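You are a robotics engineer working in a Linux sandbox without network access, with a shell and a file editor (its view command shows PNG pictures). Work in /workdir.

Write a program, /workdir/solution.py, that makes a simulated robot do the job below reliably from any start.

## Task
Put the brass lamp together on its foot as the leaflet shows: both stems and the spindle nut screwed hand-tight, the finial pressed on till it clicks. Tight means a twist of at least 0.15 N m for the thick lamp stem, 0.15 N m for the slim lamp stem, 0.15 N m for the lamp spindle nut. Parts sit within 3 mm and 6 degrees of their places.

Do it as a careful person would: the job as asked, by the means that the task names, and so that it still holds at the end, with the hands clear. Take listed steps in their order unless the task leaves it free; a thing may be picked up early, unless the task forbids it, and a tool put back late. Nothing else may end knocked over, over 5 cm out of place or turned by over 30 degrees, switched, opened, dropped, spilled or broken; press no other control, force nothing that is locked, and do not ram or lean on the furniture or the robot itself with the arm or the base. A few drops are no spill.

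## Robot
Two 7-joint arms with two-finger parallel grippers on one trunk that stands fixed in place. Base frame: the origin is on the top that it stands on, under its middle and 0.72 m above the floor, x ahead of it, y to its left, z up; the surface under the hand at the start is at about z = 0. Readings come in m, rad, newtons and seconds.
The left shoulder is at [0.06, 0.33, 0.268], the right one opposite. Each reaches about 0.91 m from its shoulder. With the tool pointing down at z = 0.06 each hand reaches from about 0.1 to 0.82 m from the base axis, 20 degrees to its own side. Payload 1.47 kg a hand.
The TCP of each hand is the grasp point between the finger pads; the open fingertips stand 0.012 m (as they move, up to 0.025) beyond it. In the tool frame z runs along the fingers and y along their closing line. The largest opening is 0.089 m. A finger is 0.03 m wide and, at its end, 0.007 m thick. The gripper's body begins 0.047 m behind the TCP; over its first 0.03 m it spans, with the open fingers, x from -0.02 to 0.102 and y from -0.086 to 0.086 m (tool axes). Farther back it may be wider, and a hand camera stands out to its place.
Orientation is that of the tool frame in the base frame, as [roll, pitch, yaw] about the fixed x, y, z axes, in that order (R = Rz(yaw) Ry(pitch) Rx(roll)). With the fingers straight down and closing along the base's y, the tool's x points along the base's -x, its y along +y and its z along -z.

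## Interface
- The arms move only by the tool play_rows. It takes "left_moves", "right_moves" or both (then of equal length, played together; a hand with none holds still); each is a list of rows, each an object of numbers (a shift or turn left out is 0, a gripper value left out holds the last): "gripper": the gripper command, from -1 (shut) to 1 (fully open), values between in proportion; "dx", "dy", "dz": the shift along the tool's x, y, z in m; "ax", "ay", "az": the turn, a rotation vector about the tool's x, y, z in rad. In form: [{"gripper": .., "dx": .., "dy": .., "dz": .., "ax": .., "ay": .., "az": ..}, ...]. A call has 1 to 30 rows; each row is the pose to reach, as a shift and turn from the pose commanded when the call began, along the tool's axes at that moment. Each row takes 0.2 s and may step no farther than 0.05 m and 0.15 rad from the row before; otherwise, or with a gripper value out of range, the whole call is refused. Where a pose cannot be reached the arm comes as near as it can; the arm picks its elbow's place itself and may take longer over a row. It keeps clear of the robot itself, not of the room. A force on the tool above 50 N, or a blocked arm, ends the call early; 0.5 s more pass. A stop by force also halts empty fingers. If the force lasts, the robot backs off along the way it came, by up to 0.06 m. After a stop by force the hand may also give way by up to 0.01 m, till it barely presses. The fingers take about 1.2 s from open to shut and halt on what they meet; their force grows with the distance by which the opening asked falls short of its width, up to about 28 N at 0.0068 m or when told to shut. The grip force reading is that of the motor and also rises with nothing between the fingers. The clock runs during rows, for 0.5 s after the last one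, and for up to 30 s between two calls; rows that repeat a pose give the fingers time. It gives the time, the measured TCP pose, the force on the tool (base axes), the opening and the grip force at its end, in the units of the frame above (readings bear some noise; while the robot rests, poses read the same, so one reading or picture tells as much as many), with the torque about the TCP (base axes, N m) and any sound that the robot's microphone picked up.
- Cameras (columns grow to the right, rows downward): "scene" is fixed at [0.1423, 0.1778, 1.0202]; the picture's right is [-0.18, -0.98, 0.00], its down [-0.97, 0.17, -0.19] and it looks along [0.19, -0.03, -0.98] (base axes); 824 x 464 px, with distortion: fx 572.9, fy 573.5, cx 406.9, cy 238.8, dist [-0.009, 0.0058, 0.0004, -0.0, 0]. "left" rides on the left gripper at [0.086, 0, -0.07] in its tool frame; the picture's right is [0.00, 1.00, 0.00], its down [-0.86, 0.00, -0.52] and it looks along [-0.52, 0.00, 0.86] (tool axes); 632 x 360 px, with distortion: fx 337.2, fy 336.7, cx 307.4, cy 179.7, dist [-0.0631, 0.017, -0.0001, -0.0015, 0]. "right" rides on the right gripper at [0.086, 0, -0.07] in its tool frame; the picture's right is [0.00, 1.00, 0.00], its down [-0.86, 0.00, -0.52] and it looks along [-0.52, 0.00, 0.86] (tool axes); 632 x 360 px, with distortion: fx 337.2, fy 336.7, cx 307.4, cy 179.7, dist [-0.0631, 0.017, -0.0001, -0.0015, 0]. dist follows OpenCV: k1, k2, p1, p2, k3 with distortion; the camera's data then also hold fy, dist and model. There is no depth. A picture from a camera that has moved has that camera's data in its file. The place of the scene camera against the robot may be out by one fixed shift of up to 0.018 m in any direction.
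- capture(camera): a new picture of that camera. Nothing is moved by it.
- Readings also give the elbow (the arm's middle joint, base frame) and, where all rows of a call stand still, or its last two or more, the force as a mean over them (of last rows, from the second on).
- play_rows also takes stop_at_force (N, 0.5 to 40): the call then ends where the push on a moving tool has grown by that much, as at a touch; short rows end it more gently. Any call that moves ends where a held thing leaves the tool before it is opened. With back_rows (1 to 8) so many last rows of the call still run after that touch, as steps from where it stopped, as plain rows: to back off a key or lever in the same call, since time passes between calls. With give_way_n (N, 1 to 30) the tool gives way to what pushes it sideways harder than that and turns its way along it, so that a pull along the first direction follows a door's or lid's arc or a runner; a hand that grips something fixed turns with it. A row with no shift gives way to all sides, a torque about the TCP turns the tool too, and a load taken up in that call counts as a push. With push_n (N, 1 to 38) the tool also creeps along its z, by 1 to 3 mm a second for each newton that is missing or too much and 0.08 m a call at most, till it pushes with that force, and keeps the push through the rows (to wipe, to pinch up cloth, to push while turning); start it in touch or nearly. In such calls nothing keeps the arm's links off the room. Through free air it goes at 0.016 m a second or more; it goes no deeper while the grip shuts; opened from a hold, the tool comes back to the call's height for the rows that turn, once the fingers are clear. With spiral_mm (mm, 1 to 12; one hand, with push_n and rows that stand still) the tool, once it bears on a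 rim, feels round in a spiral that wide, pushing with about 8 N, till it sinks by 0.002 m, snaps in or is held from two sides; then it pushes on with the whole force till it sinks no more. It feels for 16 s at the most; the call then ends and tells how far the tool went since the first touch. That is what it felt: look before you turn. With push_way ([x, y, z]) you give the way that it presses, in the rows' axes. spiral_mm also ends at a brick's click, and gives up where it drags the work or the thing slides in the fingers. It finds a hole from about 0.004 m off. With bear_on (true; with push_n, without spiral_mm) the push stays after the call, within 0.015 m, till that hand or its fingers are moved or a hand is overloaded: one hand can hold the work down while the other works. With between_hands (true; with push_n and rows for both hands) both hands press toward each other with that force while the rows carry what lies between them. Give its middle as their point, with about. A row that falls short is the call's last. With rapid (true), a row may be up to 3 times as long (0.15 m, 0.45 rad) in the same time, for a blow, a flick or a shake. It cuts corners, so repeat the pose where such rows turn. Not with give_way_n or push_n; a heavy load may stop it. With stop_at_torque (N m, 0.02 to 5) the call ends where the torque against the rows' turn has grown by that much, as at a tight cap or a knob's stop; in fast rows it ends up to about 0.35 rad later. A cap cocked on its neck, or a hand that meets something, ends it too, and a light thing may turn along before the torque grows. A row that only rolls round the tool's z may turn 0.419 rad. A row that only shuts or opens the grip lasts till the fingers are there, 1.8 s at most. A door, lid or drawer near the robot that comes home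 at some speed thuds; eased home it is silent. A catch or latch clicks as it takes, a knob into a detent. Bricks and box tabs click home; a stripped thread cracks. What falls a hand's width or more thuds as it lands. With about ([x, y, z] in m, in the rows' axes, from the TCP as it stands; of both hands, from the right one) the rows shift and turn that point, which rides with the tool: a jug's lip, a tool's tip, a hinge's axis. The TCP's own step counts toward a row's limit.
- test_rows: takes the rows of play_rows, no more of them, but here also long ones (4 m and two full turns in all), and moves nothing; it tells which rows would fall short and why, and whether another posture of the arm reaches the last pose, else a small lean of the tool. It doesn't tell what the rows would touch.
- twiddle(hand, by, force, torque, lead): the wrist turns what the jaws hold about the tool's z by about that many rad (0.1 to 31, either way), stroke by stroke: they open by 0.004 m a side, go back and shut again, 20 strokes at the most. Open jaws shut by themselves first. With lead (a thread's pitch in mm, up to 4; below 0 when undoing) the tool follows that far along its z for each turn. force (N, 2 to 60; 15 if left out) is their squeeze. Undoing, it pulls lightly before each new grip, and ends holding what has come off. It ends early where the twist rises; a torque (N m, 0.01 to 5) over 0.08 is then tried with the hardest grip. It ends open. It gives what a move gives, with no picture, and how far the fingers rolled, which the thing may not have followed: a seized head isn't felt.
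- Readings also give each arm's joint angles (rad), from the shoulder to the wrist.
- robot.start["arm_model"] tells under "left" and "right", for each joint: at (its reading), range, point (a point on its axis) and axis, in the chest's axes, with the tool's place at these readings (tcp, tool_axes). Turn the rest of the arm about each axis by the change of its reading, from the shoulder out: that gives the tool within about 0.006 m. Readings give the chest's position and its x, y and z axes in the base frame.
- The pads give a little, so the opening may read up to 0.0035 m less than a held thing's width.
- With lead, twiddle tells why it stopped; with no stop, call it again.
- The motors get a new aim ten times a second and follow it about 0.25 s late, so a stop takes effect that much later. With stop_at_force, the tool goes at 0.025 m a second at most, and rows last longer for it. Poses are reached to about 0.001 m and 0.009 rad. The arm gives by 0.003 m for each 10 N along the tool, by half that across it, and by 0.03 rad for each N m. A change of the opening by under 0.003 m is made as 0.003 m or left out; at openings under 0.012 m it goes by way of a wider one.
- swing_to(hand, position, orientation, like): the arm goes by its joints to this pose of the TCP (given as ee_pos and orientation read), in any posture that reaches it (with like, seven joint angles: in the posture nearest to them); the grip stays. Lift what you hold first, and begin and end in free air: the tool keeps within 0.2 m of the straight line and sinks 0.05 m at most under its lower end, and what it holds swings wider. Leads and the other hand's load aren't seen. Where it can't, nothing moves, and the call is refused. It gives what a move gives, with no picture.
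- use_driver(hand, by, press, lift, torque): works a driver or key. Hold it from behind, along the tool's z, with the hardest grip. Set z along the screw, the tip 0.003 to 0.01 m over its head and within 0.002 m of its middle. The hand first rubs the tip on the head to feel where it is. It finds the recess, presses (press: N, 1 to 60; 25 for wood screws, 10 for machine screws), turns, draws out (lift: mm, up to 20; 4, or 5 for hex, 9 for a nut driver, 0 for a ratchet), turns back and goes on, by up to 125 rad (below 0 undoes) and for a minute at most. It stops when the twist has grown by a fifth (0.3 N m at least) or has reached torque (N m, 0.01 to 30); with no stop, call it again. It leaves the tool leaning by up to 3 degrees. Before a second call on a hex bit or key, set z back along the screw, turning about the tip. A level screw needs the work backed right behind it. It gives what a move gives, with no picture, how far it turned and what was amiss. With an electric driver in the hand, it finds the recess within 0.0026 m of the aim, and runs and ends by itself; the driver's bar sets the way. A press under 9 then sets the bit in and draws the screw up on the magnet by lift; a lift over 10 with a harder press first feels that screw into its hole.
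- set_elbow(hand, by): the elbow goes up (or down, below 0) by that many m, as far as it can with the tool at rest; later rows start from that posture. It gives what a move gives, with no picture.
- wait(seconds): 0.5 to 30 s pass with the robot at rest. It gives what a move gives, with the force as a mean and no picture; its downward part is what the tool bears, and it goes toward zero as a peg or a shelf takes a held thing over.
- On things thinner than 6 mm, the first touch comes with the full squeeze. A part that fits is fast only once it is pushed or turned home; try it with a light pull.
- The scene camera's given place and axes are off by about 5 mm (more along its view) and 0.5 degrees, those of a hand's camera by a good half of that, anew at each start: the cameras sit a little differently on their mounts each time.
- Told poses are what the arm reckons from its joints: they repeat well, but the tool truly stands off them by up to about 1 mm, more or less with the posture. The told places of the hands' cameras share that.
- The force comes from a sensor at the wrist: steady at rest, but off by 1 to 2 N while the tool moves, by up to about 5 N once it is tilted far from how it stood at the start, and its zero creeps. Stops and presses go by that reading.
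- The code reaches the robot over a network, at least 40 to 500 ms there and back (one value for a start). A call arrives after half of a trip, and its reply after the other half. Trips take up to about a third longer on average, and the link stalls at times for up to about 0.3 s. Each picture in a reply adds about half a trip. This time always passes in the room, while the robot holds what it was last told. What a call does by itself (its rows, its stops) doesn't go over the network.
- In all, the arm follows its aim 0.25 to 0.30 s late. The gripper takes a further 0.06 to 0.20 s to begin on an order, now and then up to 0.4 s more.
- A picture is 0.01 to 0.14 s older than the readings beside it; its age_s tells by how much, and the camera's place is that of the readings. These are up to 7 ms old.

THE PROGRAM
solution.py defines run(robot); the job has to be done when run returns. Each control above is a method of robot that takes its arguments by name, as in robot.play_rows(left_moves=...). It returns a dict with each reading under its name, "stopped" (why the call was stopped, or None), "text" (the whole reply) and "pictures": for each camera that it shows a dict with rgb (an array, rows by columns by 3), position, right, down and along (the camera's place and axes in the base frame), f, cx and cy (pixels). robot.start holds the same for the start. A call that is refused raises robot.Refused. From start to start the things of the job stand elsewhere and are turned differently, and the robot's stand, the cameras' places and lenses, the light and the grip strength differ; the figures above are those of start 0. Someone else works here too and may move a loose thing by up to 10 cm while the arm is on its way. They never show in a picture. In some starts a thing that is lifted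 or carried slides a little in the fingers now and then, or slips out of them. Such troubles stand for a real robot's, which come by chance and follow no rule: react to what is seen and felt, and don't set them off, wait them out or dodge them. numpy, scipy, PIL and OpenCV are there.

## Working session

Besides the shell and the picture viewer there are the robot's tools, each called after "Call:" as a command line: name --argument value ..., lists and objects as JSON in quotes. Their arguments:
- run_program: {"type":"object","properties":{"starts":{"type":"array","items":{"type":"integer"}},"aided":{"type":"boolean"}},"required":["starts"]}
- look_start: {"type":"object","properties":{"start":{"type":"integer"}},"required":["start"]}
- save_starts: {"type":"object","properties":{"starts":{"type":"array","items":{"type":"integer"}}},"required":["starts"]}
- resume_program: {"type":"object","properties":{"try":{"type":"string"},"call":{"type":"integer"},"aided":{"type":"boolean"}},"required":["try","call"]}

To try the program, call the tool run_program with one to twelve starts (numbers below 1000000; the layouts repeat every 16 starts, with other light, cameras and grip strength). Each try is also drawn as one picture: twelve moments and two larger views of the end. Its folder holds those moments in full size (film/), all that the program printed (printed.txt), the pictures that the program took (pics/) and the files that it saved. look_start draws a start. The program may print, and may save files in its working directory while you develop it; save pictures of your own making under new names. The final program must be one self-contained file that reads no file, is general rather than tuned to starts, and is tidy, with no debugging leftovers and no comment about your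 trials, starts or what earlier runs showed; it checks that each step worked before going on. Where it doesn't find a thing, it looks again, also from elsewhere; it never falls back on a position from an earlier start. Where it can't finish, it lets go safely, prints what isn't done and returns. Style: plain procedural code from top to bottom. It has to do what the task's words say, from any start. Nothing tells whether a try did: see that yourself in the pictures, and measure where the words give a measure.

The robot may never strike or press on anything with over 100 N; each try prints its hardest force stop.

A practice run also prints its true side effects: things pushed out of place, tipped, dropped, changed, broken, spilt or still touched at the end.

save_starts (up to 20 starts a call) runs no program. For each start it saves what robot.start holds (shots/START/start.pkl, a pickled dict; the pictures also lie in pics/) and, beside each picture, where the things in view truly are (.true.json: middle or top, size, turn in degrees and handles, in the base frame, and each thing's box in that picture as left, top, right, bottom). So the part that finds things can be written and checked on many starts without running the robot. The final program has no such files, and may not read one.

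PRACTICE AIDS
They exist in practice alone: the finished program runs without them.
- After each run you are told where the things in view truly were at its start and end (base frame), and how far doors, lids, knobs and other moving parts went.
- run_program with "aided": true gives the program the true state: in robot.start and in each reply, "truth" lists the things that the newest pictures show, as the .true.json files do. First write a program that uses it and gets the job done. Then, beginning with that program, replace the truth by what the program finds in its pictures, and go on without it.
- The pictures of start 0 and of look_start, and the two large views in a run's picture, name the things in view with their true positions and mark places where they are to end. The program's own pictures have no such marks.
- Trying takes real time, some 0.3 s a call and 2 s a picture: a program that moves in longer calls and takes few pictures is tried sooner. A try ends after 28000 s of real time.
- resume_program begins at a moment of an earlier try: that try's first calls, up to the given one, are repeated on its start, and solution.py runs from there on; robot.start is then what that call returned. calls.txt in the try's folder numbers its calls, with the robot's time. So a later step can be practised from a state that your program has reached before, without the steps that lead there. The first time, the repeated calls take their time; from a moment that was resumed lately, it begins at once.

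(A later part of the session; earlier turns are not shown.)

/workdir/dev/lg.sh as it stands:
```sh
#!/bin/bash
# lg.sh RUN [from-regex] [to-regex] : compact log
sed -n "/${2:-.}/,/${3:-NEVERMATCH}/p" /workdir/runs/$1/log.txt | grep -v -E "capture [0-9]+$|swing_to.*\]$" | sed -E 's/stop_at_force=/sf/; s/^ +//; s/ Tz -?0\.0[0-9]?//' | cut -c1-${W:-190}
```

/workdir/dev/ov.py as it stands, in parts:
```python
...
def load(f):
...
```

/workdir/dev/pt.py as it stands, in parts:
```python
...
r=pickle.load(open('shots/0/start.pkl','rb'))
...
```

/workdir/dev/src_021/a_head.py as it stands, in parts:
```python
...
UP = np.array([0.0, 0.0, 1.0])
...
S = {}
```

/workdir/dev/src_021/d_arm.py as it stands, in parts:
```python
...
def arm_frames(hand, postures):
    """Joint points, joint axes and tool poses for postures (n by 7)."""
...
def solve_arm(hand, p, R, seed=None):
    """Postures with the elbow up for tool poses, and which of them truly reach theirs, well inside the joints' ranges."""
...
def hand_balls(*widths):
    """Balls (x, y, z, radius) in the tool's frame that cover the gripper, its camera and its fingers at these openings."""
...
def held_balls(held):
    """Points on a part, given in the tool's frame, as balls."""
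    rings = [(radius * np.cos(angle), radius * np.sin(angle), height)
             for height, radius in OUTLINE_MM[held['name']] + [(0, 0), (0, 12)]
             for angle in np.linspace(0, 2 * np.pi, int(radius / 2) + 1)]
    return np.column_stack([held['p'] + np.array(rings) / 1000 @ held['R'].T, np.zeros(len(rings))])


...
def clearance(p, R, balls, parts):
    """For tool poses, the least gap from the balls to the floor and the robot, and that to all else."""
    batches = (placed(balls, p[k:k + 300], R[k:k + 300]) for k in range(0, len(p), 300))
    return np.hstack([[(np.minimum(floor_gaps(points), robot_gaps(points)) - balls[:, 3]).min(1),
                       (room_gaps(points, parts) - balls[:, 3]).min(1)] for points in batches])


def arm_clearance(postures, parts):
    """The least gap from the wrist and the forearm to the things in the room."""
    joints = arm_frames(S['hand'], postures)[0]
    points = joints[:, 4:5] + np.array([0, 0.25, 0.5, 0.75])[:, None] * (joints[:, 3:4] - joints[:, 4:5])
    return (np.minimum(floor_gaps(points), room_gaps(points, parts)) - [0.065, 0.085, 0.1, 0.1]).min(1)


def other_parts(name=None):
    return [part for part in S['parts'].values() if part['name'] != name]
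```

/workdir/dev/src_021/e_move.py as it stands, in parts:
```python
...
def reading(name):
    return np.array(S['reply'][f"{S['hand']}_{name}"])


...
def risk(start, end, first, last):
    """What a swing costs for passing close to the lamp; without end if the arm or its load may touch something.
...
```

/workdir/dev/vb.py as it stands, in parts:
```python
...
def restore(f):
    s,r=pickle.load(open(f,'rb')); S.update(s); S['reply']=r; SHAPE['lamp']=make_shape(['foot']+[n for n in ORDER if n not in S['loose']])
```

```bash
cd /workdir && W=230 dev/lg.sh 021_start137 "put_on nut" | sed -n 1,75p; grep -n -E "^ +34[0-9] " runs/021_start137/log.txt | cut -c1-220
```

```text
> put_on nut
> take nut
< plan_grip lay merit 4.0 w 24 lean 9 roll 0 pitch 100 of nut mid [173.0 147.8 20.8] az -155 tilt 90.6
311 t780 1xgripper-0.15 [308.4 228.2 229.8] F -0.4 -0.1 -0.1 w38.4/0.1
like take 0.91 nut mid [173.1 146.4 20.8] az -156 tilt 90.6 truth [173.0 146.0 21.0] tilt 93
316 t787 2xdy-1.7,dz15,az0.016 sf8 [189.8 154.0 81.3] F -0.4 -0.5 -0.1 w38.4/0.1
317 t790 8xdy-0.45,dz39 sf5 [184.3 150.3 43.4] F -0.3 -0.5 -0.1 w38.4/0.1
318 t792 7xdy0.87,dz6.3 sf3 [182.9 150.4 37.1] F -0.5 -0.4 -0.3 w38.4/0.0
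319 t794 1xgripper-0.55 [183.1 150.7 37.0] F -0.3 0.2 -0.2 w24.8/16.2
320 t795 1xgripper-0.64 [183.1 150.7 37.0] F -0.5 -0.3 -0.2 w24.8/27.2
321 t797 7xdx6.5,dy0.34,dz-39 sf15 [182.4 151.4 77.1] F -0.6 -0.3 -1.5 w24.8/27.4
< take lay merit 4.0 w 24 lean 9 roll 0
> set_down
like held_as_seen 0.68 nut mid [172.7 147.3 60.6] az -156 tilt 90.6 truth [173.0 148.0 61.0] tilt 90
< held_as_seen base [-11.6 -0.0 14.3] axis [0.985 0.004 0.174] -> base [-11.6 -0.0 14.3] axis [0.985 0.004 0.174]
326 t805 7xdx-5.9,dz31 sf4 [379.3 101.3 45.5] F -0.5 -0.2 -1.3 w24.8/26.8
327 t808 21xdx-3.5,dz20 sf3 [379.9 101.1 37.0] F -0.5 -0.6 0.0 w24.8/27.0 STOP 12: force
328 t809 1xgripper-0.15 [380.0 101.1 37.0] F -0.5 -0.6 -0.1 w37.9/0.0
329 t811 4xdz-50 [387.8 101.2 86.4] F -0.3 -0.4 -0.4 w37.9/0.1
< set_down None
> take nut
< plan_grip stand merit 5.0 w 24 lean 18 roll -0 pitch 72 of nut mid [368.8 101.1 20.9] az -180 tilt 90.0
330 t812 1xgripper-0.15 [387.9 100.9 86.5] F -0.4 -0.4 -0.4 w37.9/0.0
like take 0.94 nut mid [370.0 101.6 20.9] az -180 tilt 90.0 truth [370.0 101.0 22.0] tilt 90
334 t816 2xdx-0.78,dy0.48,dz16 sf8 [351.1 101.8 80.3] F -0.4 -0.1 -0.2 w37.9/0.1
335 t818 8xdx-1,dz38 sf5 [365.0 101.6 45.0] F -0.2 -0.1 0.1 w37.9/0.1
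336 t820 7xdx1.3,dz6.5 sf3 [365.5 101.6 38.2] F -0.3 -0.1 0.2 w37.9/0.1
337 t822 1xgripper-0.55 [365.4 101.6 38.4] F -0.3 -0.3 0.0 w24.8/15.7
338 t824 1xgripper-0.64 [365.4 101.6 38.4] F -0.4 -0.4 0.3 w24.8/27.1
339 t826 7xdx-13,dz-38 sf15 [364.6 101.4 78.2] F -0.3 -0.3 -1.2 w24.8/27.3
< take stand merit 5.0 w 24 lean 18 roll -0
> set_down
like held_as_seen 0.51 nut mid [368.6 101.3 60.2] az -180 tilt 90.0 truth [369.0 102.0 61.0] tilt 90
< held_as_seen base [-17.9 0.0 24.3] axis [ 0.95   0.    -0.313] -> base [-17.9 0.0 24.3] axis [ 0.95   0.    -0.313]
343 swing_to REFUSED it found no way there; nothing moved
345 swing_to REFUSED it found no way there; nothing moved
go FAILED
347 t834 11xdx-2.5,dz52 sf4 [365.0 101.1 46.7] F 0.0 -0.2 -1.1 w24.8/27.5
348 t837 20xdx6.1,dz19 sf3 [365.2 100.6 38.6] F -0.4 -0.2 0.4 w24.8/27.7 STOP 12: force
349 t838 1xgripper-0.15 [365.2 100.7 38.5] F -0.2 -0.2 -0.1 w38.4/0.0
350 t839 4xdz-50 [348.6 100.2 86.0] F -0.3 -0.2 0.1 w38.4/0.1
< set_down None
> take nut
< plan_grip stand merit 5.0 w 24 lean 18 roll 0 pitch 72 of nut mid [369.7 100.7 21.1] az -180 tilt 89.6
351 t840 1xgripper-0.15 [349.6 100.9 86.0] F -0.1 -0.2 -0.2 w38.4/0.0
like take 0.93 nut mid [369.0 101.4 21.1] az -180 tilt 89.6 truth [369.0 101.0 22.0] tilt 90
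355 t844 1xdx0.45,dy0.37,dz15 sf8 [351.0 100.0 81.6] F -0.3 0.1 0.0 w38.4/0.1
356 t846 8xdy0.88,dz39 sf5 [364.1 102.1 44.2] F -0.1 -0.1 0.1 w38.4/0.1
357 t848 6xdx0.92,dy-0.93,dz5.7 sf3 [364.3 100.4 38.0] F -0.2 -0.2 0.1 w38.4/0.0
358 t850 1xgripper-0.55 [364.4 100.5 37.9] F -0.3 -0.2 0.2 w24.8/16.6
359 t851 1xgripper-0.64 [364.3 100.5 37.9] F -0.1 -0.2 0.3 w24.8/27.8
360 t853 7xdx-12,dz-38 sf15 [364.0 101.2 78.2] F 0.0 -0.1 -1.2 w24.8/27.3
< take stand merit 5.0 w 24 lean 18 roll 0
> set_down
like held_as_seen 0.50 nut mid [368.1 101.0 60.8] az -180 tilt 89.5 truth [369.0 102.0 61.0] tilt 90
< held_as_seen base [-18.3 -0.0 23.7] axis [ 0.95  -0.007 -0.313] -> base [-18.3 -0.0 23.7] axis [ 0.95  -0.007 -0.313]
364 swing_to REFUSED it found no way there; nothing moved
366 swing_to REFUSED it found no way there; nothing moved
go FAILED
368 t861 11xdx-2.4,dz53 sf4 [365.5 99.8 46.7] F -0.1 -0.4 -0.7 w24.8/27.4
369 t864 21xdx6.1,dz20 sf3 [365.7 99.9 38.5] F -0.3 -0.2 0.1 w24.8/27.7 STOP 11: force
370 t865 1xgripper-0.15 [365.7 99.9 38.4] F -0.3 -0.2 0.3 w38.4/0.1
371 t866 4xdz-50 [350.3 100.3 86.1] F -0.2 -0.2 -0.1 w38.4/0.1
< set_down None
> take nut
< plan_grip stand merit 5.1 w 24 lean 17 roll 0 pitch 72 of nut mid [370.3 99.8 21.6] az -180 tilt 89.2
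372 t867 1xgripper-0.15 [350.4 100.3 86.1] F -0.2 -0.3 -0.1 w38.4/0.0
like take 0.93 nut mid [370.1 100.9 21.6] az -180 tilt 89.2 truth [371.0 101.0 22.0] tilt 90
376 t871 2xdx0.44,dy1.6,dz15 sf8 [352.7 100.9 81.6] F -0.2 -0.3 0.0 w38.4/0.1
377 t873 8xdy-0.65,dz39 sf5 [364.4 100.8 43.8] F 0.0 -0.1 0.2 w38.4/0.2
378 t875 6xdz5.7 sf3 [365.9 100.7 38.0] F -0.3 -0.1 0.2 w38.4/0.0
379 t876 1xgripper-0.55 [366.0 100.7 38.3] F -0.3 0.1 0.5 w24.8/16.9
380 t878 1xgripper-0.64 [366.0 100.7 38.3] F -0.3 -0.2 0.1 w24.8/27.5
381 t880 7xdx-12,dz-38 sf15 [365.4 100.6 78.4] F -0.4 -0.1 -1.2 w24.8/27.7
< take stand merit 5.1 w 24 lean 17 roll 0
464:    341 capture 48
467:    342 t829 swing_to [364.8 101.1 188.0] F 0.1 0.0 -1.4 Tz 0.02 w24.8/27.4 q [0.7, -0.4, -0.0, 2.6, -0.3, 0.7, -2.2]
468:    343 swing_to REFUSED it found no way there; nothing moved
469:    344 t830 swing_to [364.6 101.4 127.3] F -0.4 0.0 -1.3 Tz 0.03 w24.8/27.3 q [0.7, -0.3, 0.0, 2.7, -0.4, 0.5, -2.1]
470:    345 swing_to REFUSED it found no way there; nothing moved
472:    346 t831 swing_to [345.9 101.6 95.3] F -0.3 0.0 -1.2 Tz 0.02 w24.8/27.2 q [0.7, -0.2, 0.1, 2.8, -0.5, 0.4, -1.9]
473:    347 t834 11xdx-2.5,dz52 stop_at_force=4 [365.0 101.1 46.7] F 0.0 -0.2 -1.1 Tz 0.03 w24.8/27.5
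474:    348 t837 20xdx6.1,dz19 stop_at_force=3 [365.2 100.6 38.6] F -0.4 -0.2 0.4 Tz 0.03 w24.8/27.7 STOP 12: force
475:    349 t838 1xgripper-0.15 [365.2 100.7 38.5] F -0.2 -0.2 -0.1 Tz 0.03 w38.4/0.0
```

```bash
cd /workdir && sed -n '/^ *4[0-9] /,/^ *7[0-9] /p' runs/021_start132/log.txt | cut -c1-200 | head -70; echo ------; sed -n '/^ *5[0-9] /,/^ *7[0-9] /p' runs/021_start142/log.txt | cut -c1-200 | head -50
```

```text
  40 capture 13
  41 t73 swing_to [228.1 225.6 195.5] F 0.5 0.5 -0.2 Tz 0.0 w88.8/0.1 q [0.5, -1.1, 0.0, 2.9, 0.0, 1.3, -0.1]
  43 capture 14
  44 t80 swing_to [159.3 53.5 104.6] F 0.9 0.4 -0.2 Tz -0.03 w88.8/0.1 q [1.2, -0.6, 0.0, 3.0, 0.3, 0.5, -0.8]
  46 capture 15
  go FAILED
  go FAILED
  go FAILED
  go FAILED
  go FAILED
  47 t85 swing_to [227.0 67.0 69.3] F 0.3 0.2 -0.5 Tz 0.01 w88.8/0.1 q [0.5, 0.3, 0.0, 2.3, 0.7, 1.4, -2.8]
  49 capture 16
  50 t89 swing_to [226.9 66.7 119.5] F 0.7 -0.2 -0.1 Tz -0.06 w88.8/0.1 q [0.5, 0.2, 0.0, 2.3, 0.7, 1.5, -2.7]
  51 t91 swing_to [543.4 283.5 103.0] F 0.4 0.1 0.0 Tz -0.01 w88.8/0.1 q [-0.0, 0.3, 0.0, 2.0, 0.3, 1.0, -2.3]
  53 capture 17
  54 t96 swing_to [547.0 267.4 103.0] F 0.2 0.3 0.2 Tz 0.0 w88.8/0.1 q [0.2, 0.2, -0.0, 2.1, 0.0, 0.8, -0.6]
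  56 capture 18
< survey 
      lamp mid [301.9 226.1 33.5] az 0 tilt 0.0 truth [302.0 225.0 34.0] tilt 0
      collar mid [328.2 371.8 14.0] az 0 tilt 0.0 truth [328.0 370.0 14.0] tilt 0
      thick stem mid [288.1 128.0 24.7] az -28 tilt 90.7 truth [288.0 127.0 25.0] tilt 90
      bead mid [210.2 400.7 19.0] az 0 tilt 0.0 truth [210.0 399.0 19.0] tilt 0
      slim stem mid [181.6 264.6 21.7] az -126 tilt 90.5 truth [181.0 263.0 22.0] tilt 90
      dish mid [427.4 371.0 16.0] az 0 tilt 0.0 truth [427.0 370.0 16.0] tilt 0
      bowl mid [453.8 46.8 18.0] az 0 tilt 0.0 truth [458.0 46.0 18.0] tilt 0
      finial mid [537.8 274.4 9.7] az 19 tilt 114.4 truth [538.0 274.0 10.0] tilt 115
      nut mid [156.1 41.4 11.7] az -101 tilt 90.9 truth [158.0 117.0 13.0] tilt 90
> clear_lamps_reach
  < plan_grip lamp merit 5.8 w 27 lean 0 roll 0 pitch 0 of dish mid [427.4 371.0 16.0] az 0 tilt 0.0
  < plan_grip stand merit 4.3 w 32 lean 25 roll -16 pitch 72 of thick stem mid [288.1 128.0 24.7] az -28 tilt 90.7
  < plan_grip stand merit 5.0 w 38 lean 24 roll 0 pitch 24 of bead mid [210.2 400.7 19.0] az 0 tilt 0.0
  < plan_grip lamp merit 5.8 w 51 lean 0 roll 0 pitch 0 of collar mid [328.2 371.8 14.0] az 0 tilt 0.0
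  < plan_grip stand merit 4.2 w 25 lean 30 roll 15 pitch 64 of slim stem mid [181.6 264.6 21.7] az -126 tilt 90.5
< clear_lamps_reach None
> put_on dish
  > take dish
    < plan_grip lamp merit 5.8 w 27 lean 0 roll 0 pitch 0 of dish mid [427.4 371.0 16.0] az 0 tilt 0.0
    57 t106 1xgripper-0.26 [547.0 267.3 102.9] F 0.1 0.2 0.2 Tz 0.01 w33.3/0.0
    58 t108 swing_to [428.2 370.0 96.8] F 0.6 0.6 0.1 Tz 0.0 w33.3/0.0 q [-0.1, -0.1, -0.0, 2.6, -0.0, 0.7, -0.2]
    60 capture 19
      like take 0.93 dish mid [428.3 371.4 16.0] az 0 tilt 0.0 truth [427.0 370.0 16.0] tilt 0
    61 t112 1xdy-1.3,dz15 stop_at_force=8 [427.3 372.4 81.6] F 0.1 0.2 0.4 Tz 0.0 w33.3/0.0
    62 t114 8xdx1.2,dy0.8,dz39 stop_at_force=5 [428.5 371.6 43.6] F 0.3 0.3 0.2 Tz 0.0 w33.3/0.0
    63 t116 10xdz9.8 stop_at_force=3 [428.6 371.5 36.7] F 0.2 0.0 0.4 Tz 0.01 w33.3/0.0 STOP 9: force
    64 t118 1xgripper-0.48 [428.8 371.3 37.0] F 0.5 0.7 -0.4 Tz 0.01 w26.7/17.0
    65 t120 1xgripper-0.57 [428.8 371.3 37.0] F 0.3 0.2 -0.1 Tz 0.01 w26.7/27.1
    66 t122 7xdz-40 stop_at_force=15 [428.5 371.3 77.1] F 0.1 0.4 -1.7 Tz 0.01 w26.7/27.2
  < take lamp merit 5.8 w 27 lean 0 roll 0
  67 t123 swing_to [366.8 302.1 111.1] F 0.5 0.3 -1.7 Tz 0.0 w26.7/27.0 q [0.1, -0.4, 0.0, 2.8, 0.0, 0.7, -0.6]
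  > sight_lamp
    69 capture 20
      like held_as_seen 0.65 dish mid [366.8 302.0 90.9] az 148 tilt 0.4 truth [365.0 303.0 90.0] tilt 0
    < held_as_seen base [-0.6 0.0 28.0] axis [ 0.002 -0.001 -1.   ] -> base [-0.6 0.0 28.0] axis [ 0.002 -0.001 -1.   ]
      like sight_lamp 0.95 lamp mid [301.8 225.9 33.5] az 0 tilt 0.0 truth [302.0 225.0 34.0] tilt 0
  < sight_lamp True
  > seat
    70 t129 7xdy1e+02 stop_at_force=15 [301.5 226.5 111.0] F 0.3 0.4 -1.7 Tz 0.0 w26.7/27.6 h40.0
------
  50 capture 16
< survey 
      lamp mid [303.8 224.0 33.5] az 0 tilt 0.0 truth [302.0 225.0 34.0] tilt 0
      collar mid [321.1 339.5 14.0] az 0 tilt 0.0 truth [319.0 340.0 14.0] tilt 0
      slim stem mid [161.9 123.1 15.3] az -179 tilt 103.8 truth [161.0 124.0 16.0] tilt 104
      finial mid [507.6 260.6 21.9] az -125 tilt 90.1 truth [506.0 262.0 23.0] tilt 90
      bead mid [214.2 336.9 19.0] az 0 tilt 0.0 truth [212.0 338.0 19.0] tilt 0
      bowl mid [384.0 40.1 18.0] az 0 tilt 0.0 truth [384.0 45.0 18.0] tilt 0
      nut mid [152.5 253.2 11.5] az 53 tilt 91.2 truth [151.0 255.0 13.0] tilt 90
      dish mid [467.7 363.0 16.0] az 0 tilt 0.0 truth [466.0 363.0 16.0] tilt 0
      thick stem mid [295.7 32.9 24.4] az -83 tilt 91.3 truth [294.0 33.0 25.0] tilt 90
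> clear_lamps_reach
  < plan_grip lamp merit 5.8 w 27 lean 0 roll 0 pitch 0 of dish mid [467.7 363.0 16.0] az 0 tilt 0.0
  < plan_grip stand merit 5.0 w 32 lean 19 roll -0 pitch 72 of thick stem mid [295.7 32.9 24.4] az -83 tilt 91.3
  < plan_grip stand merit 4.9 w 38 lean 24 roll 0 pitch 24 of bead mid [214.2 336.9 19.0] az 0 tilt 0.0
  < plan_grip lamp merit 5.8 w 51 lean 0 roll 0 pitch 0 of collar mid [321.1 339.5 14.0] az 0 tilt 0.0
  < plan_grip lay merit 4.1 w 25 lean 16 roll -1 pitch 120 of slim stem mid [161.9 123.1 15.3] az -179 tilt 103.8
  < plan_grip lamp merit 5.8 w 80 lean 0 roll 0 pitch 0 of bowl mid [384.0 40.1 18.0] az 0 tilt 0.0
  < plan_grip lay merit -7.4 w 40 lean 26 roll 1 pitch 90 of nut mid [152.5 253.2 11.5] az 53 tilt 91.2
  < plan_grip lay merit 2.6 w 40 lean 31 roll 1 pitch 90 of nut mid [152.5 253.2 11.5] az 53 tilt 91.2
  > take nut
    < plan_grip lay merit 2.6 w 40 lean 31 roll 1 pitch 90 of nut mid [152.5 253.2 11.5] az 53 tilt 91.2
    51 t98 1xgripper0.26 [506.1 273.0 114.3] F -0.2 0.0 -0.1 Tz 0.01 w56.0/0.0
    52 t100 swing_to [395.6 73.9 425.0] F -0.2 -0.2 -0.3 Tz 0.02 w56.0/0.0 q [0.6, -0.4, 0.0, 1.9, 0.0, 1.3, 0.9]
    53 t102 swing_to [179.4 235.1 88.1] F 0.4 -0.1 0.5 Tz 0.0 w56.0/0.1 q [0.7, -0.4, -0.0, 2.8, 0.0, 1.2, -0.0]
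    55 capture 17
      like take 0.64 nut mid [150.6 253.4 11.5] az 55 tilt 91.2 truth [151.0 255.0 13.0] tilt 90
    56 t105 2xdx-1.2,dz16,ax-0.027,az-0.043 stop_at_force=8 [172.1 239.5 75.5] F 0.5 -0.2 0.7 Tz 0.0 w56.0/0.0
    57 t107 8xdy-0.61,dz39 stop_at_force=5 [155.1 251.5 40.8] F 0.5 -0.1 1.0 Tz 0.0 w56.0/0.1
    58 t108 5xdy0.36,dz4.9 stop_at_force=3 [153.2 252.7 36.9] F 0.5 0.0 0.7 Tz 0.02 w56.0/0.0
    59 t110 1xgripper-0.19 [153.2 252.8 36.9] F 0.6 0.0 1.1 Tz 0.02 w40.5/16.2
    60 t112 1xgripper-0.28 [153.2 252.8 36.9] F 0.5 -0.2 1.1 Tz 0.02 w40.5/27.3
    61 t114 7xdx-21,dy0.94,dz-34 stop_at_force=15 [153.3 252.5 76.8] F 0.4 -0.1 0.8 Tz -0.01 w32.0/0.1 STOP 7: the held thing left the tool
    62 t115 1xgripper0.26 [153.2 252.5 77.1] F 0.4 -0.1 0.7 Tz 0.0 w56.0/0.0
    63 t116 3xdx22,dz-26,ax0.03,az0.04 [180.0 233.9 88.6] F 0.3 0.0 0.5 Tz 0.01 w56.0/0.1
  < take None
  64 t117 1xgripper1 [180.0 233.9 87.6] F 0.2 -0.1 0.5 Tz -0.01 w88.7/0.1
  65 t120 swing_to [443.0 340.8 313.0] F -0.4 0.0 -0.2 Tz 0.0 w88.7/0.0 q [0.0, -0.5, 0.0, 2.4, -0.1, 1.1, 0.4]
  67 capture 18
  68 t122 swing_to [442.5 104.7 313.1] F -0.4 0.1 -0.4 Tz 0.0 w88.7/0.1 q [0.5, -0.3, 0.0, 2.2, -0.1, 1.0, 0.2]
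  70 capture 19
```

```bash
cd /workdir && cat dev/vb.py dev/gt.py dev/gd.py; ls runs/021_start137 | grep -E "^G|gofail" | head -3; ls runs/021_start142 | grep -E "^G|gofail" | head; ls dev
```

```text
import sys,pickle,time,glob,re
exec(open('dev/pt.py').read().split("def simulate")[0])
def pic(run,c):
    p,r,t=pickle.load(open(f'runs/{run}/P{int(c):03d}.pkl','rb'))
    return study(p,(np.array(r['left_ee_pos']),Rotation.from_euler('xyz',r['left_orientation']).as_matrix()),r['left_gripper_width']),t
def calls(run): return sorted(int(f.split('/')[-1][1:-4]) for f in glob.glob(f'runs/{run}/P*.pkl'))
def truth(ts):
    T={t['name']:t for x in ts for t in x or []}
    return {n:np.array([v for k,v in T.items() if KEY[n] in k][0]['centre']) for n in KEY if any(KEY[n] in k for k in T)}
def restore(f):
    s,r=pickle.load(open(f,'rb')); S.update(s); S['reply']=r; SHAPE['lamp']=make_shape(['foot']+[n for n in ORDER if n not in S['loose']])
# go() on saved states with a fake swing
exec(open('dev/vb.py').read())
N=[0]
def swing(hand,q):
    N[0]+=1; _,_,p,R=arm_frames(hand,q[None]); S['reply']=dict(S['reply'],**{'left_joint angles':q,'left_ee_pos':p[0],'left_orientation':Rotation.from_matrix(R[0]).as_euler('xyz')}); return 'there'
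def picture(): return None
def without(*a): return 1
for s in sys.argv[1:]:
    o=''; t=time.process_time(); k=0
    for f in sorted(glob.glob(f'runs/020_start{s}/S*_take.pkl')+glob.glob(f'runs/020_start{s}/S*_set_down.pkl')):
        restore(f); N[0]=0
        if not S['loose'] or s=='119' and int(f.split('/')[-1][1:4])>400: continue
        if 'take' in f:
            n=S['loose'][0]
            if n not in S['parts']: continue
            g=S['grip']=plan_grip(S['parts'][n],[])
            if not g: o+=' NOPLAN'; continue
            S['reply']['left_gripper_width']=g['opening']; r=go(g['posture']); o+=f" {n[:2]}{N[0] if r else 'X'+f[-13:-9]}"
            if g['aim']=='lamp':
                p,R=g['pose']; S['held']=in_tool(S['parts'].pop(n),p,R); swing('left',solve_arm('left',(p+0.04*UP)[None],R[None],g['posture'][None])[0][0]); S['reply']['left_gripper_width']=g['width']; N[0]=0
                r=come_beside_lamp(); o+=f">{N[0] if r else 'X'}"
        elif S['held'] and holding():
            sp=free_spots(S['held'],'lay' if S['grip']['aim']=='lay' else 'stand',S['grip']['opening'],reading('joint angles'))
            r=sp and go(sp[0]['posture']); o+=f"v{N[0] if r else 'X'+f[-17:-13]}"
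        k+=1
    print(s,o,f'{(time.process_time()-t)/k:.1f}s',flush=True)
exec(open('dev/vb.py').read())
np.set_printoptions(precision=2,suppress=True,linewidth=220)
def why(goal):
    ends=np.array([reading('joint angles'),goal]); _,_,p,R=arm_frames('left',ends); print(ends,p)
    rises=np.repeat([0.05,0.11,0.18,0.27],2)[:,None]*UP; raised=solve_arm('left',np.tile(p,(4,1))+rises,np.tile(R,(4,1,1)),np.tile(ends,(4,1)))[0]
    balls=hand_balls(reading('gripper_width'))
    if S['held']: balls=np.vstack([balls,held_balls(S['held'])])
    for nm,a,b,c in [('0->r%d'%k,ends[0],raised[2*k],(True,False)) for k in range(3)]+[('r%d->1'%k,raised[2*k+1],ends[1],(False,True)) for k in range(3)]:
        q=np.linspace(a,b,8); _,_,p,R=arm_frames('left',q); h,s=clearance(p,R,balls,other_parts())
        print(nm,is_clear(a,b,*c),'hard',np.int32(h*1e3),'soft',np.int32(s*1e3),'arm',np.int32(arm_clearance(q,other_parts())*1e3),'lamp',np.int32((distance(S['parts']['lamp'],placed(balls,p,R))-balls[:,3]).min(1)*1e3))
if __name__=='__main__':
    restore('runs/020_start114/S227_set_down.pkl'); sp=free_spots(S['held'],'stand',S['grip']['opening'],reading('joint angles')); why(sp[0]['posture'])
    restore('runs/020_start118/S326_take.pkl'); g=plan_grip(S['parts']['finial'],[]); S['reply']['left_gripper_width']=g['opening']; why(g['posture'])
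G345.pkl
G366.pkl
G387.pkl
G334.pkl
G335.pkl
G336.pkl
G337.pkl
G338.pkl
G339.pkl
G340.pkl
G341.pkl
G342.pkl
G343.pkl
bm.py
build.sh
fb.py
gd.py
gf.py
gt.py
kin.py
lg.sh
lib0.py
lib1.py
lint.py
mem.py
mont.py
moved.py
ov.py
ov2.py
pd.py
probe.py
prof.py
prof2.py
pt.py
seats.py
sm.sh
src_019
src_020
src_021
st.py
sw.py
t2.py
t3.py
t4.py
t5.py
v1.py
v10.py
v11.py
v12.py
v2.py
v3.py
v4.py
v5.py
v6.py
v7.py
v8.py
v9.py
vb.py
vt.py
wrap.py
zoom.py
```

View /workdir/runs/021_start132/film.png

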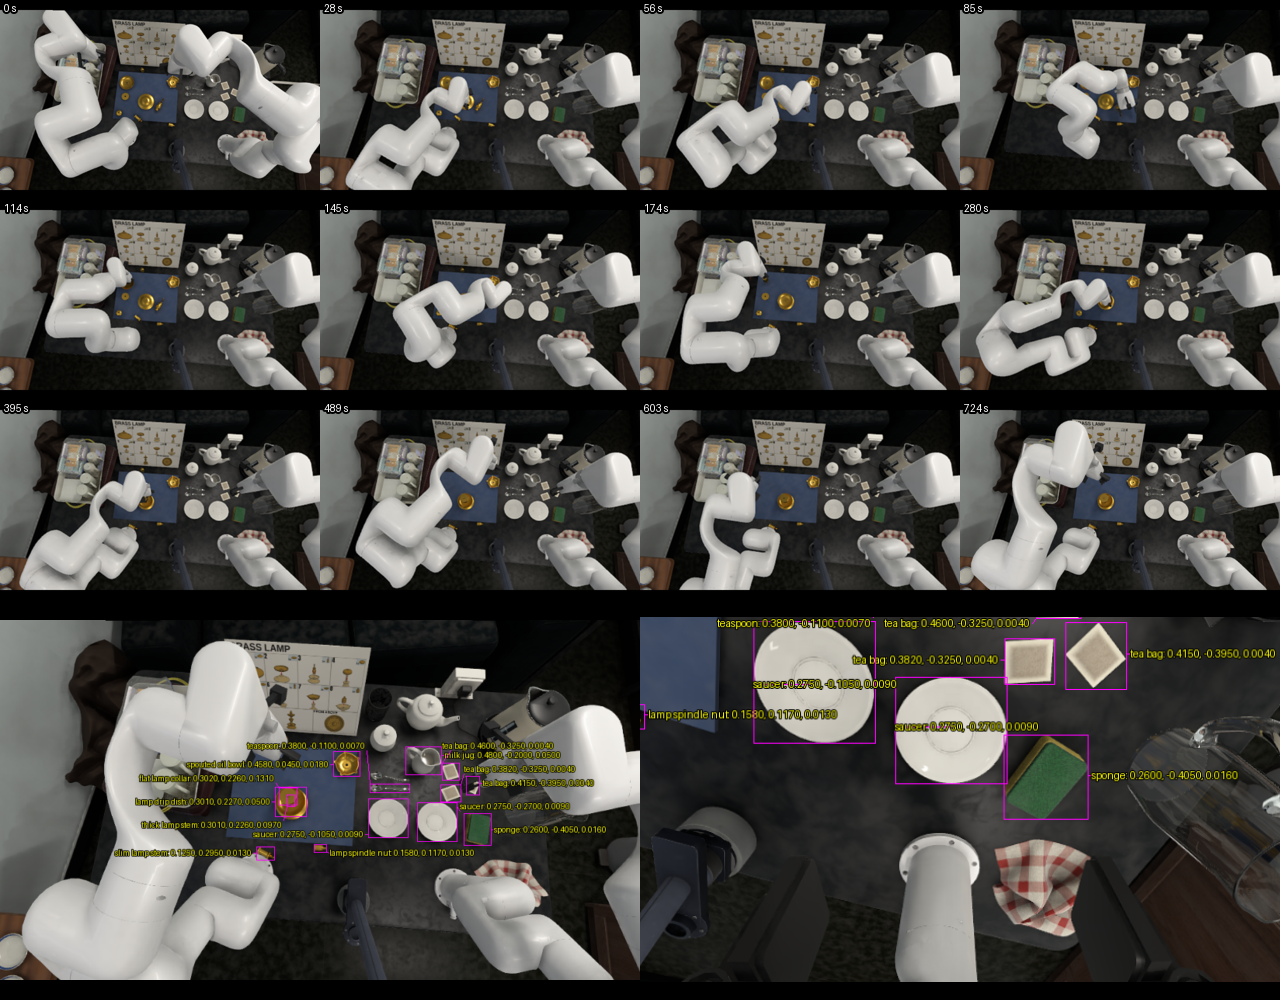

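```bash
cd /workdir && cat dev/probe.py | head -80; cat dev/pt.py | head -40; ls runs | head -30; cat dev/build.sh
```

```text
def run(robot):
    S.update(robot=robot,model=robot.start['arm_model'],chest=np.array(robot.start['chest position']))
    eul=lambda R:Rotation.from_matrix(R).as_euler('xyz').tolist()
    def swing(h,p,R):
        q,ok=solve_arm(h,np.array([p]),R[None])
        if not ok[0]: return 'no ik'
        try: r=robot.swing_to(hand=h,position=list(map(float,p)),orientation=eul(R),like=q[0].tolist())
        except robot.Refused as x: return 'refused '+str(x)[:150]
        dq=np.abs(np.array(r[h+'_joint angles'])-S.get('q',0)).max(); dt=r['time_s']-S.get('t',0); S['q']=np.array(r[h+'_joint angles']); S['t']=r['time_s']
        return f"ok dq {dq:.2f} dt {dt:.1f} off {np.abs(S['q']-q[0]).max():.2f} q {np.round(S['q'],1).tolist()}"
    print(swing('right',[0.33,-0.25,0.33],about('z',200)@DOWN))
    az=-50; u=about('z',az)[:,0]; b=np.array([0.06,0.33,0])
    for tilt,side in ((0,0),(15,0),(30,0),(45,0),(20,30),(0,30)):
      for yaw in (180,90,25):
        R=about('z',az)@about('y',tilt)@about('x',side)@about('z',yaw)@DOWN
        p0=b+u*0.26+[0,0,0.14]
        s=swing('left',p0,R)
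        if s[:2]!='ok': print(tilt,side,yaw,s); continue
        P=[b+u*r+[0,0,0.03] for r in np.arange(0.26,0.05,-0.01)]
        rows=[dict(zip(('dx','dy','dz'),map(float,R.T@(p-p0))),gripper=0.0) for p in P]
        t=robot.test_rows(left_moves=rows)
        q,ok=solve_arm('left',np.array(P),np.array([R]*len(P)))
        print(tilt,side,yaw,s[:32],'| mine to',round(0.26-0.01*(np.argmin(ok)-1),2) if not ok.all() else 0.06,'|',t['text'][-330:].replace('\n',' '))
import sys,pickle,time,glob,json
exec(''.join(open(f).read() for f in sorted(glob.glob('src/[a-h]_*.py'))))
r=pickle.load(open('shots/0/start.pkl','rb'))
S.update(model=r['arm_model'],chest=np.array(r['chest position']),hand='left',reply=r,held=None,mount=np.zeros(6))
SHAPE['lamp']=make_shape(['foot'])
KEY={'thick stem':'thick','slim stem':'slim','nut':'nut','finial':'finial','dish':'dish','bowl':'oil bowl','bead':'bead','collar':'collar','lamp':'lamp foot'}
def desc(p):
    a=p['R'][:,2]; return f"{np.round(middle(p)*1000).astype(int)} az {np.degrees(np.arctan2(a[1],a[0])):.0f} tilt {np.degrees(np.arccos(np.clip(a[2],-1,1))):.0f}"
def pdesc(part,g):
    p,R=g['pose']; return f"pitch {np.degrees(np.arccos(-R[:,2]@part['R'][:,2])):.0f} lean {np.degrees(np.arccos(min(1,-R[2,2]))):.0f} roll {np.degrees(np.arcsin(R[2,1])):.0f} cam {'up' if R[2,0]>0 else 'dn'} merit {g['merit']:.1f} w {g['width']*1e3:.0f}"
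def simulate(parts,fy,tag=''):
    S['board']={'p':np.array([0.342,fy,0]),'R':np.eye(3),'half':np.array([0.17,0.215])}
    S['parts']=dict(parts); S['parts']['lamp']={'name':'lamp','p':np.array([0.302,fy,0.009]),'R':np.eye(3)}
    for i,n in enumerate(ORDER):
        SHAPE['lamp']=make_shape(['foot']+ORDER[:i]); out=f'{tag} {n[:5]:5s} {desc(S["parts"][n])}'; t=time.time(); odd=False
        for k in range(4):
            part=S['parts'][n]; g=plan_grip(part,[])
            if not g: out+=' NO PLAN'; odd=True; break
            if g['aim']=='lamp': odd|=g['merit']<5; out+=f" | top {g['merit']:.1f}"; break
            held=in_tool(part,*g['pose']); sp=free_spots(held,g['aim'],g['opening'],g['posture'])[0]; new=in_room(held,*sp['pose'])
            if g['aim']=='stand' or n in FLAT_PARTS: new=stood(new,0.009)
            odd|=g['merit']<3.5 or g['aim']=='lay'
            S['parts'][n]=new; out+=f" | {g['aim']} {pdesc(part,g)} -> {np.round(new['p'][:2]*1000).astype(int)}"
        if odd or '-v' in sys.argv: print(out,f'{time.time()-t:.0f}s',flush=True)
        del S['parts'][n]
def fitted(s):
    try: return pickle.load(open(f'pics/parts{s}.pkl','rb'))
    except FileNotFoundError: pass
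    o=pickle.load(open(f'runs/014_start{s}/shots.pkl','rb')); S['mount']=np.zeros(6); SHAPE['lamp']=make_shape(['foot'])
    V=[study(p,(np.array(r['left_ee_pos']),Rotation.from_euler('xyz',r['left_orientation']).as_matrix()),r['left_gripper_width']) for c,p,r,t in o[:9]]
    S['board']=find_board(V[:5]); calibrate(V,list(find_parts(['lamp','dish'],V[:5]).values())); F=find_parts(['lamp']+ORDER,V[:5])
    T={t['name']:t for x in o for t in x[3]}
    c=lambda n:np.array([v for k,v in T.items() if KEY[n] in k][0]['centre'])
    if np.linalg.norm(middle(F['nut'])-c('nut'))>0.02: F['nut'],F['finial']=dict(F['finial'],name='nut'),dict(F['nut'],name='finial')
    for n in ('thick stem','slim stem','nut','finial'):
        F[n]=locate(F[n],V); F[n]['p'][2]+=c(n)[2]-middle(F[n])[2]
    pickle.dump(F,open(f'pics/parts{s}.pkl','wb')); return F
if __name__=='__main__':
    for s in [int(a) for a in sys.argv[1:] if a[0]!='-']:
        F=fitted(s); F['bead']=stood(F['bead'],0.009) if F['bead']['R'][2,2]<0 else F['bead']; simulate(F,round((F['lamp']['p'][1]-0.025)/0.05)*0.05+0.025,s)
002_start0
003_start0
004_start0
005_start0
006_start0
007_start0
008_start0
009_start0
010_start0
011_start0
012_start0
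013_start0
013_start7
014_start0
014_start1
014_start10
014_start12
014_start14
014_start5
014_start7
014_start8
015_start7
016_start10
017_start10
018_start10
019_start10
020_start112
020_start113
020_start114
020_start115
#!/bin/bash
# build.sh [final | SNAPSHOT.pkl "python statements"]
cd /workdir
cat src/*.py > solution.py
[ "$1" = final ] && exit
cat dev/wrap.py >> solution.py
if [ -n "$1" ]; then
python3 - "$1" "$2" >> solution.py <<'X'
import sys,textwrap
print('RESUME =',repr(open(sys.argv[1],'rb').read()))
import os; print('FIRST =',int(os.environ.get('FIRST') or sys.argv[1].split('/')[-1][1:].split('_')[0]))
print('def resumed():'); print(textwrap.indent(sys.argv[2] or "for name in list(S['loose']): put_on(name)",'    '))
X
fi
python3 -c "import ast;ast.parse(open('solution.py').read())"
```

```bash
cd /workdir && for d in runs/01[0-3]_start*; do echo == $d; head -c 1500 $d/printed.txt 2>/dev/null| head -8 | cut -c1-300; done 2>/dev/null | head -60
```

```text
== runs/010_start0
   truth thick lamp stem [0.399, -0.001, 0.057] 86.0 0 [0.009, 0.105]
  63.5 l grip       [0.3995, -0.0002, 0.2001] [3.14, -0.002, -0.702] F [0.3, 0.0, 0.4] T [0.0, 0.04, 0.0] w 0.0496 0.0 q [0.6, 0.0, 0.1, 2.1, -0.0, 1.0, 0.1]
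  64.9 l move       [0.3993, -0.0001, 0.0696] [-3.138, 0.007, -0.344] F [0.0, 0.1, 0.3] T [-0.02, -0.01, -0.01] w 0.0496 0.0 q [0.7, 0.3, 0.1, 2.2, -0.1, 0.7, 0.5]
  68.5 l touch      [0.3997, -0.0005, 0.058] [-3.138, 0.005, -0.346] F [-0.3, 0.4, 1.3] T [-0.03, -0.01, 0.0] w 0.0496 0.0 q [0.7, 0.3, 0.1, 2.2, -0.1, 0.6, 0.5] stopped in row 15 (left hand): the force on the tool changed by as much as was asked; the commanded pose now lies on the row's line, as fa
  69.4 l move       [0.3984, -0.0013, 0.0588] [-3.138, 0.005, -0.346] F [0.1, -0.1, 0.6] T [0.01, 0.02, 0.01] w 0.0496 0.1 q [0.7, 0.3, 0.1, 2.2, -0.1, 0.6, 0.5]
  71.4 l grip       [0.3985, -0.0012, 0.0587] [-3.14, 0.005, -0.346] F [0.5, -0.2, 0.5] T [0.01, -0.01, -0.01] w 0.032 16.3 q [0.7, 0.3, 0.1, 2.2, -0.1, 0.6, 0.5]
  72.5 l grip       [0.3984, -0.0011, 0.0586] [-3.14, 0.005, -0.346] F [0.2, 0.1, 0.5] T [-0.01, 0.03, 0.0] w 0.0396 0.1 q [0.7, 0.3, 0.1, 2.2, -0.1, 0.6, 0.5]
  75.8 l move       [0.3988, -0.0015, 0.0589] [-3.138, -0.002, -1.918] F [-0.1, -0.3, 0.5] T [0.02, -0.01, -0.01] w 0.0396 0.1 q [0.4, 0.3, 0.4, 2.2, -0.2, 0.6, -1.0]
== runs/011_start0
 234.5 l twiddle    [0.3019, 0.1749, 0.0982] [3.136, -0.016, -1.312] F [0.1, -0.4, 0.3] T [0.05, 0.01, 0.01] w 0.0491 0.1 q [0.8, -0.4, -0.3, 2.9, -0.2, 0.7, -0.6] fingers rolled: 3.176 strokes: 4 stopped: the twist at the wrist rose to the torque asked for
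   truth thick lamp stem [0.302, 0.175, 0.097] 81.0 0 [0.049, 0.145]
   truth lamp foot [0.302, 0.175, 0.034] -90.0 0 [0.009, 0.058]
time_s: 234.5
left_ee_pos: [0.3019, 0.1749, 0.0982]
left_orientation: [3.136, -0.016, -1.312]
left_contact_force: [0.1, -0.4, 0.3]
left_mean force: [0.2, -0.46, 0.45]
== runs/012_start0
 259.8 l grip       [0.3034, 0.1745, 0.0981] [3.14, -0.007, -0.106] F [0.2, -0.5, 0.8] T [0.07, 0.03, 0.01] w 0.0496 0.2 q [0.6, -0.4, -0.0, 2.9, -0.0, 0.7, 0.5]
 261.2 l move       [0.3025, 0.1754, 0.2243] [3.138, 0.0, -0.124] F [0.3, -0.8, 0.5] T [0.12, 0.04, -0.01] w 0.0496 0.1 q [0.6, -0.6, -0.0, 2.6, -0.0, 1.2, 0.5]
   ik [ 0.32 -0.79  0.    2.49 -0.    1.45 -0.03] [0.]
 265.1 r swing      [0.2995, -0.2502, 0.3001] [-3.138, -0.002, 0.347] F [0.0, 0.2, 0.2] T [-0.05, -0.01, -0.01] w 0.0887 0.0 q [0.3, -0.8, 0.0, 2.5, 0.0, 1.5, -0.0]
   ik [ 0.55 -0.01  0.    2.14 -0.    1.01  0.03] [0.]
 266.8 l swing      [0.4494, 0.0907, 0.1999] [-3.138, 0.0, -0.524] F [0.2, -0.8, 0.3] T [0.11, 0.04, 0.01] w 0.0496 0.0 q [0.6, -0.0, -0.0, 2.1, -0.0, 1.0, 0.0]
 268.3 l move       [0.4487, 0.0912, 0.0701] [3.138, 0.002, -0.522] F [0.1, -0.4, 0.9] T [0.06, 0.01, 0.01] w 0.0496 0.2 q [0.6, 0.2, -0.0, 2.3, 0.0, 0.6, 0.0]
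   truth spouted oil bowl [0.45, 0.091, 0.018] 143.0 0 [0.009, 0.027]
== runs/013_start0
   ik [ 0.29 -0.68  0.    2.33 -0.    1.48 -0.06] [0.]
   3.4 r swing      [0.3298, -0.2503, 0.3299] [-3.141, -0.002, 0.344] F [-0.2, -0.2, 0.6] T [0.02, -0.03, 0.0] w 0.0887 0.1 q [0.3, -0.7, 0.0, 2.3, 0.0, 1.5, -0.1]
   ik [ 0.41 -0.67  0.    2.2  -0.15  1.27  0.43] [0.]
   6.5 l swing      [0.396, 0.2195, 0.4158] [-3.14, -0.37, 0.0] F [-0.3, -0.1, 0.2] T [0.04, -0.01, -0.01] w 0.0887 0.0 q [0.4, -0.7, 0.0, 2.2, -0.1, 1.3, 0.4]
   truth: not seen foot
Traceback (most recent call last):
== runs/013_start7
   ik [ 0.29 -0.68  0.    2.33 -0.    1.48 -0.06] [0.]
   3.5 r swing      [0.33, -0.2502, 0.3298] [-3.138, 0.002, 0.351] F [0.2, -0.3, 0.0] T [0.06, 0.03, -0.01] w 0.0888 0.0 q [0.3, -0.7, 0.0, 2.3, 0.0, 1.5, -0.1]
   ik [ 0.41 -0.67  0.    2.2  -0.15  1.27  0.43] [0.]
   6.8 l swing      [0.3962, 0.2199, 0.4161] [-3.141, -0.369, -0.002] F [0.2, 0.1, -0.2] T [-0.02, 0.02, -0.01] w 0.0888 0.0 q [0.4, -0.7, 0.0, 2.2, -0.1, 1.3, 0.4]
   truth: not seen foot
Traceback (most recent call last):
```

```bash
cd /workdir && cat > dev/g2.py <<'E'
exec(open('dev/vb.py').read())
np.set_printoptions(precision=2,suppress=True,linewidth=220)
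def why(goal):
    ends=np.array([reading('joint angles'),goal]); _,_,p,R=arm_frames('left',ends); print(ends,p*1000); print('tool z',R[:,:,2],'x',R[:,:,0])
    rises=np.repeat([0.05,0.11,0.18,0.27],2)[:,None]*UP; raised,ok=solve_arm('left',np.tile(p,(4,1))+rises,np.tile(R,(4,1,1)),np.tile(ends,(4,1))); print(ok); print(raised)
    balls=hand_balls(reading('gripper_width'))
    if S['held']: balls=np.vstack([balls,held_balls(S['held'])])
    for nm,a,b,c in [('0->1',ends[0],ends[1],(1,1))]+[('r%d->1'%k,raised[2*k+1],ends[1],(0,1)) for k in range(4)]+[('r%d->r'%k,raised[2*k],raised[2*k+1],(0,0)) for k in range(4)]:
        q=np.linspace(a,b,8); _,_,p,R=arm_frames('left',q); h,s=clearance(p,R,balls,other_parts())
        print(nm,round(risk(a,b,*c),1),'hard',np.int32(h*1e3),'soft',np.int32(s*1e3),'arm',np.int32(arm_clearance(q,other_parts())*1e3))
if __name__=='__main__':
  for run,c in (('021_start137',345),('021_start142',334)):
    restore(f'runs/{run}/S{c}_gofail.pkl'); why(pickle.load(open(f'runs/{run}/G{c}.pkl','rb'))[0])
E
python3 dev/g2.py; python3 -c "
import pickle;r=pickle.load(open('shots/0/start.pkl','rb'));print(r['arm_model']['left']['range'])"
```

```text
[[ 0.69 -0.27  0.01  2.72 -0.45  0.48 -2.06]
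 [ 0.95  0.54  0.    2.15 -1.06  1.46  2.73]] [[364.24 101.13 127.1 ]
 [434.25 160.86  73.57]]
tool z [[ 0.31  0.   -0.95]
 [ 0.47  0.82 -0.31]] x [[-0.95 -0.01 -0.31]
 [ 0.16  0.27  0.95]]
[ True  True  True  True  True  True  True  True]
[[ 0.73 -0.39  0.    2.66 -0.35  0.66 -2.15]
 [ 0.96  0.41  0.    2.18 -1.04  1.51  2.65]
 [ 0.75 -0.48  0.    2.55 -0.29  0.86 -2.22]
 [ 0.97  0.27  0.    2.19 -1.03  1.59  2.53]
 [ 0.76 -0.53  0.    2.38 -0.25  1.07 -2.27]
 [ 0.98  0.13  0.    2.16 -1.03  1.68  2.4 ]
 [ 0.78 -0.51  0.    2.11 -0.23  1.31 -2.32]
 [ 1.    0.    0.    2.07 -1.05  1.8   2.21]]
0->1 2.2 hard [88 66 47 32 25 23 26 39] soft [38 33 35 26 28 22 15  9] arm [88 80 68 52 41 55 31 52]
r0->1 inf hard [89 82 75 68 61 54 47 39] soft [13  9  9  9  9  9  9  9] arm [46 47 48 49 50 51 51 52]
r1->1 inf hard [149 134 119 103  88  72  56  39] soft [17 16 15 15 11  7  8  9] arm [62 60 58 55 48 50 51 52]
r2->1 inf hard [168 171 170 144 119  92  66  39] soft [61 36 13 12 12 13  6  9] arm [118  95  72  54  53  50  52  52]
r3->1 inf hard [168 175 180 182 158 118  78  39] soft [122  96  69  34   6   8   3   9] arm [199 164 129  93  58  47  51  52]
r0->r inf hard [138 116  97  82  76  74  77  89] soft [46 37 42 26 46 45 29 13] arm [136 127 115  99  80  66  71  46]
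r1->r inf hard [139 154 156 141 135 134 137 149] soft [68 57 48 52 53 51 30 17] arm [195 184 170 154 131 108  84  62]
r2->r 0 hard [151 154 156 159 162 165 167 168] soft [94 85 71 62 63 65 66 61] arm [240 237 227 213 192 170 145 118]
r3->r 0 hard [153 155 157 160 163 166 167 168] soft [171 146 125 110 105 103 108 122] arm [269 269 268 261 251 239 223 199]
[[ 0.48 -0.71 -0.07  2.61 -0.06  1.25  0.79]
 [ 2.47 -0.44  0.    2.93 -0.25  1.2   0.15]] [[311.71 228.04 238.63]
 [-15.76 206.98  84.81]]
tool z [[-0.01  0.01 -1.  ]
 [ 0.53  0.13 -0.84]] x [[ 0.94  0.34 -0.  ]
 [-0.65 -0.58 -0.49]]
[ True  True  True  True  True  True  True  True]
[[ 0.39 -0.72  0.    2.47 -0.01  1.39  0.74]
 [ 2.49 -0.6   0.    2.86 -0.22  1.42  0.11]
 [ 0.39 -0.69  0.    2.29 -0.01  1.56  0.74]
 [ 2.5  -0.7   0.    2.74 -0.21  1.64  0.07]
 [ 0.39 -0.62  0.    2.04 -0.01  1.74  0.74]
 [ 2.52 -0.74  0.    2.56 -0.22  1.86  0.03]
 [ 0.4  -0.48  0.    1.65 -0.01  1.98  0.74]
 [ 2.53 -0.71  0.    2.29 -0.23  2.09 -0.01]]
0->1 inf hard [ 92  88  81  -3 -78 -74 -12  31] soft [20 -4 40 69 84 66 57 46] arm [208 198 178 155 143 140 155 147]
r0->1 0 hard [21 23 26 28 31 32 32 31] soft [89 83 77 70 64 59 53 46] arm [164 161 159 157 154 152 149 147]
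r1->1 inf hard [10 19 22 25 29 32 34 31] soft [146 131 116 102  87  73  61  46] arm [186 181 175 170 164 158 152 147]
r2->1 inf hard [-16   0  15  29  33  35  36  31] soft [213 188 164 140 116  92  69  46] arm [218 208 198 187 177 166 156 147]
r3->1 inf hard [ 0  1 10 24 40 44 41 31] soft [223 237 227 190 154 118  81  46] arm [246 241 231 213 195 178 162 147]
r0->r inf hard [ 99  89  80  -1 -76 -74 -11  21] soft [ 70  45  54  78 110 101  94  89] arm [230 223 213 202 184 170 169 164]
r1->r inf hard [114  96  79  -1 -75 -72 -10  10] soft [130 100  82  86 122 161 153 146] arm [248 242 236 230 220 209 196 186]
r2->r inf hard [124 117  81  -1 -74 -71 -10 -16] soft [200 171 144 130 137 168 202 213] arm [272 265 258 251 243 236 228 218]
r3->r inf hard [124 126  81  -1 -73 -70 -10   0] soft [290 262 236 211 201 183 202 223] arm [306 299 291 283 274 265 256 246]
[[-3.05433, 3.05433], [-2.02458, 2.05949], [-3.05433, 3.05433], [-0.05236, 3.15905], [-3.05433, 3.05433], [-1.65806, 3.10669], [-3.05433, 3.05433]]
```

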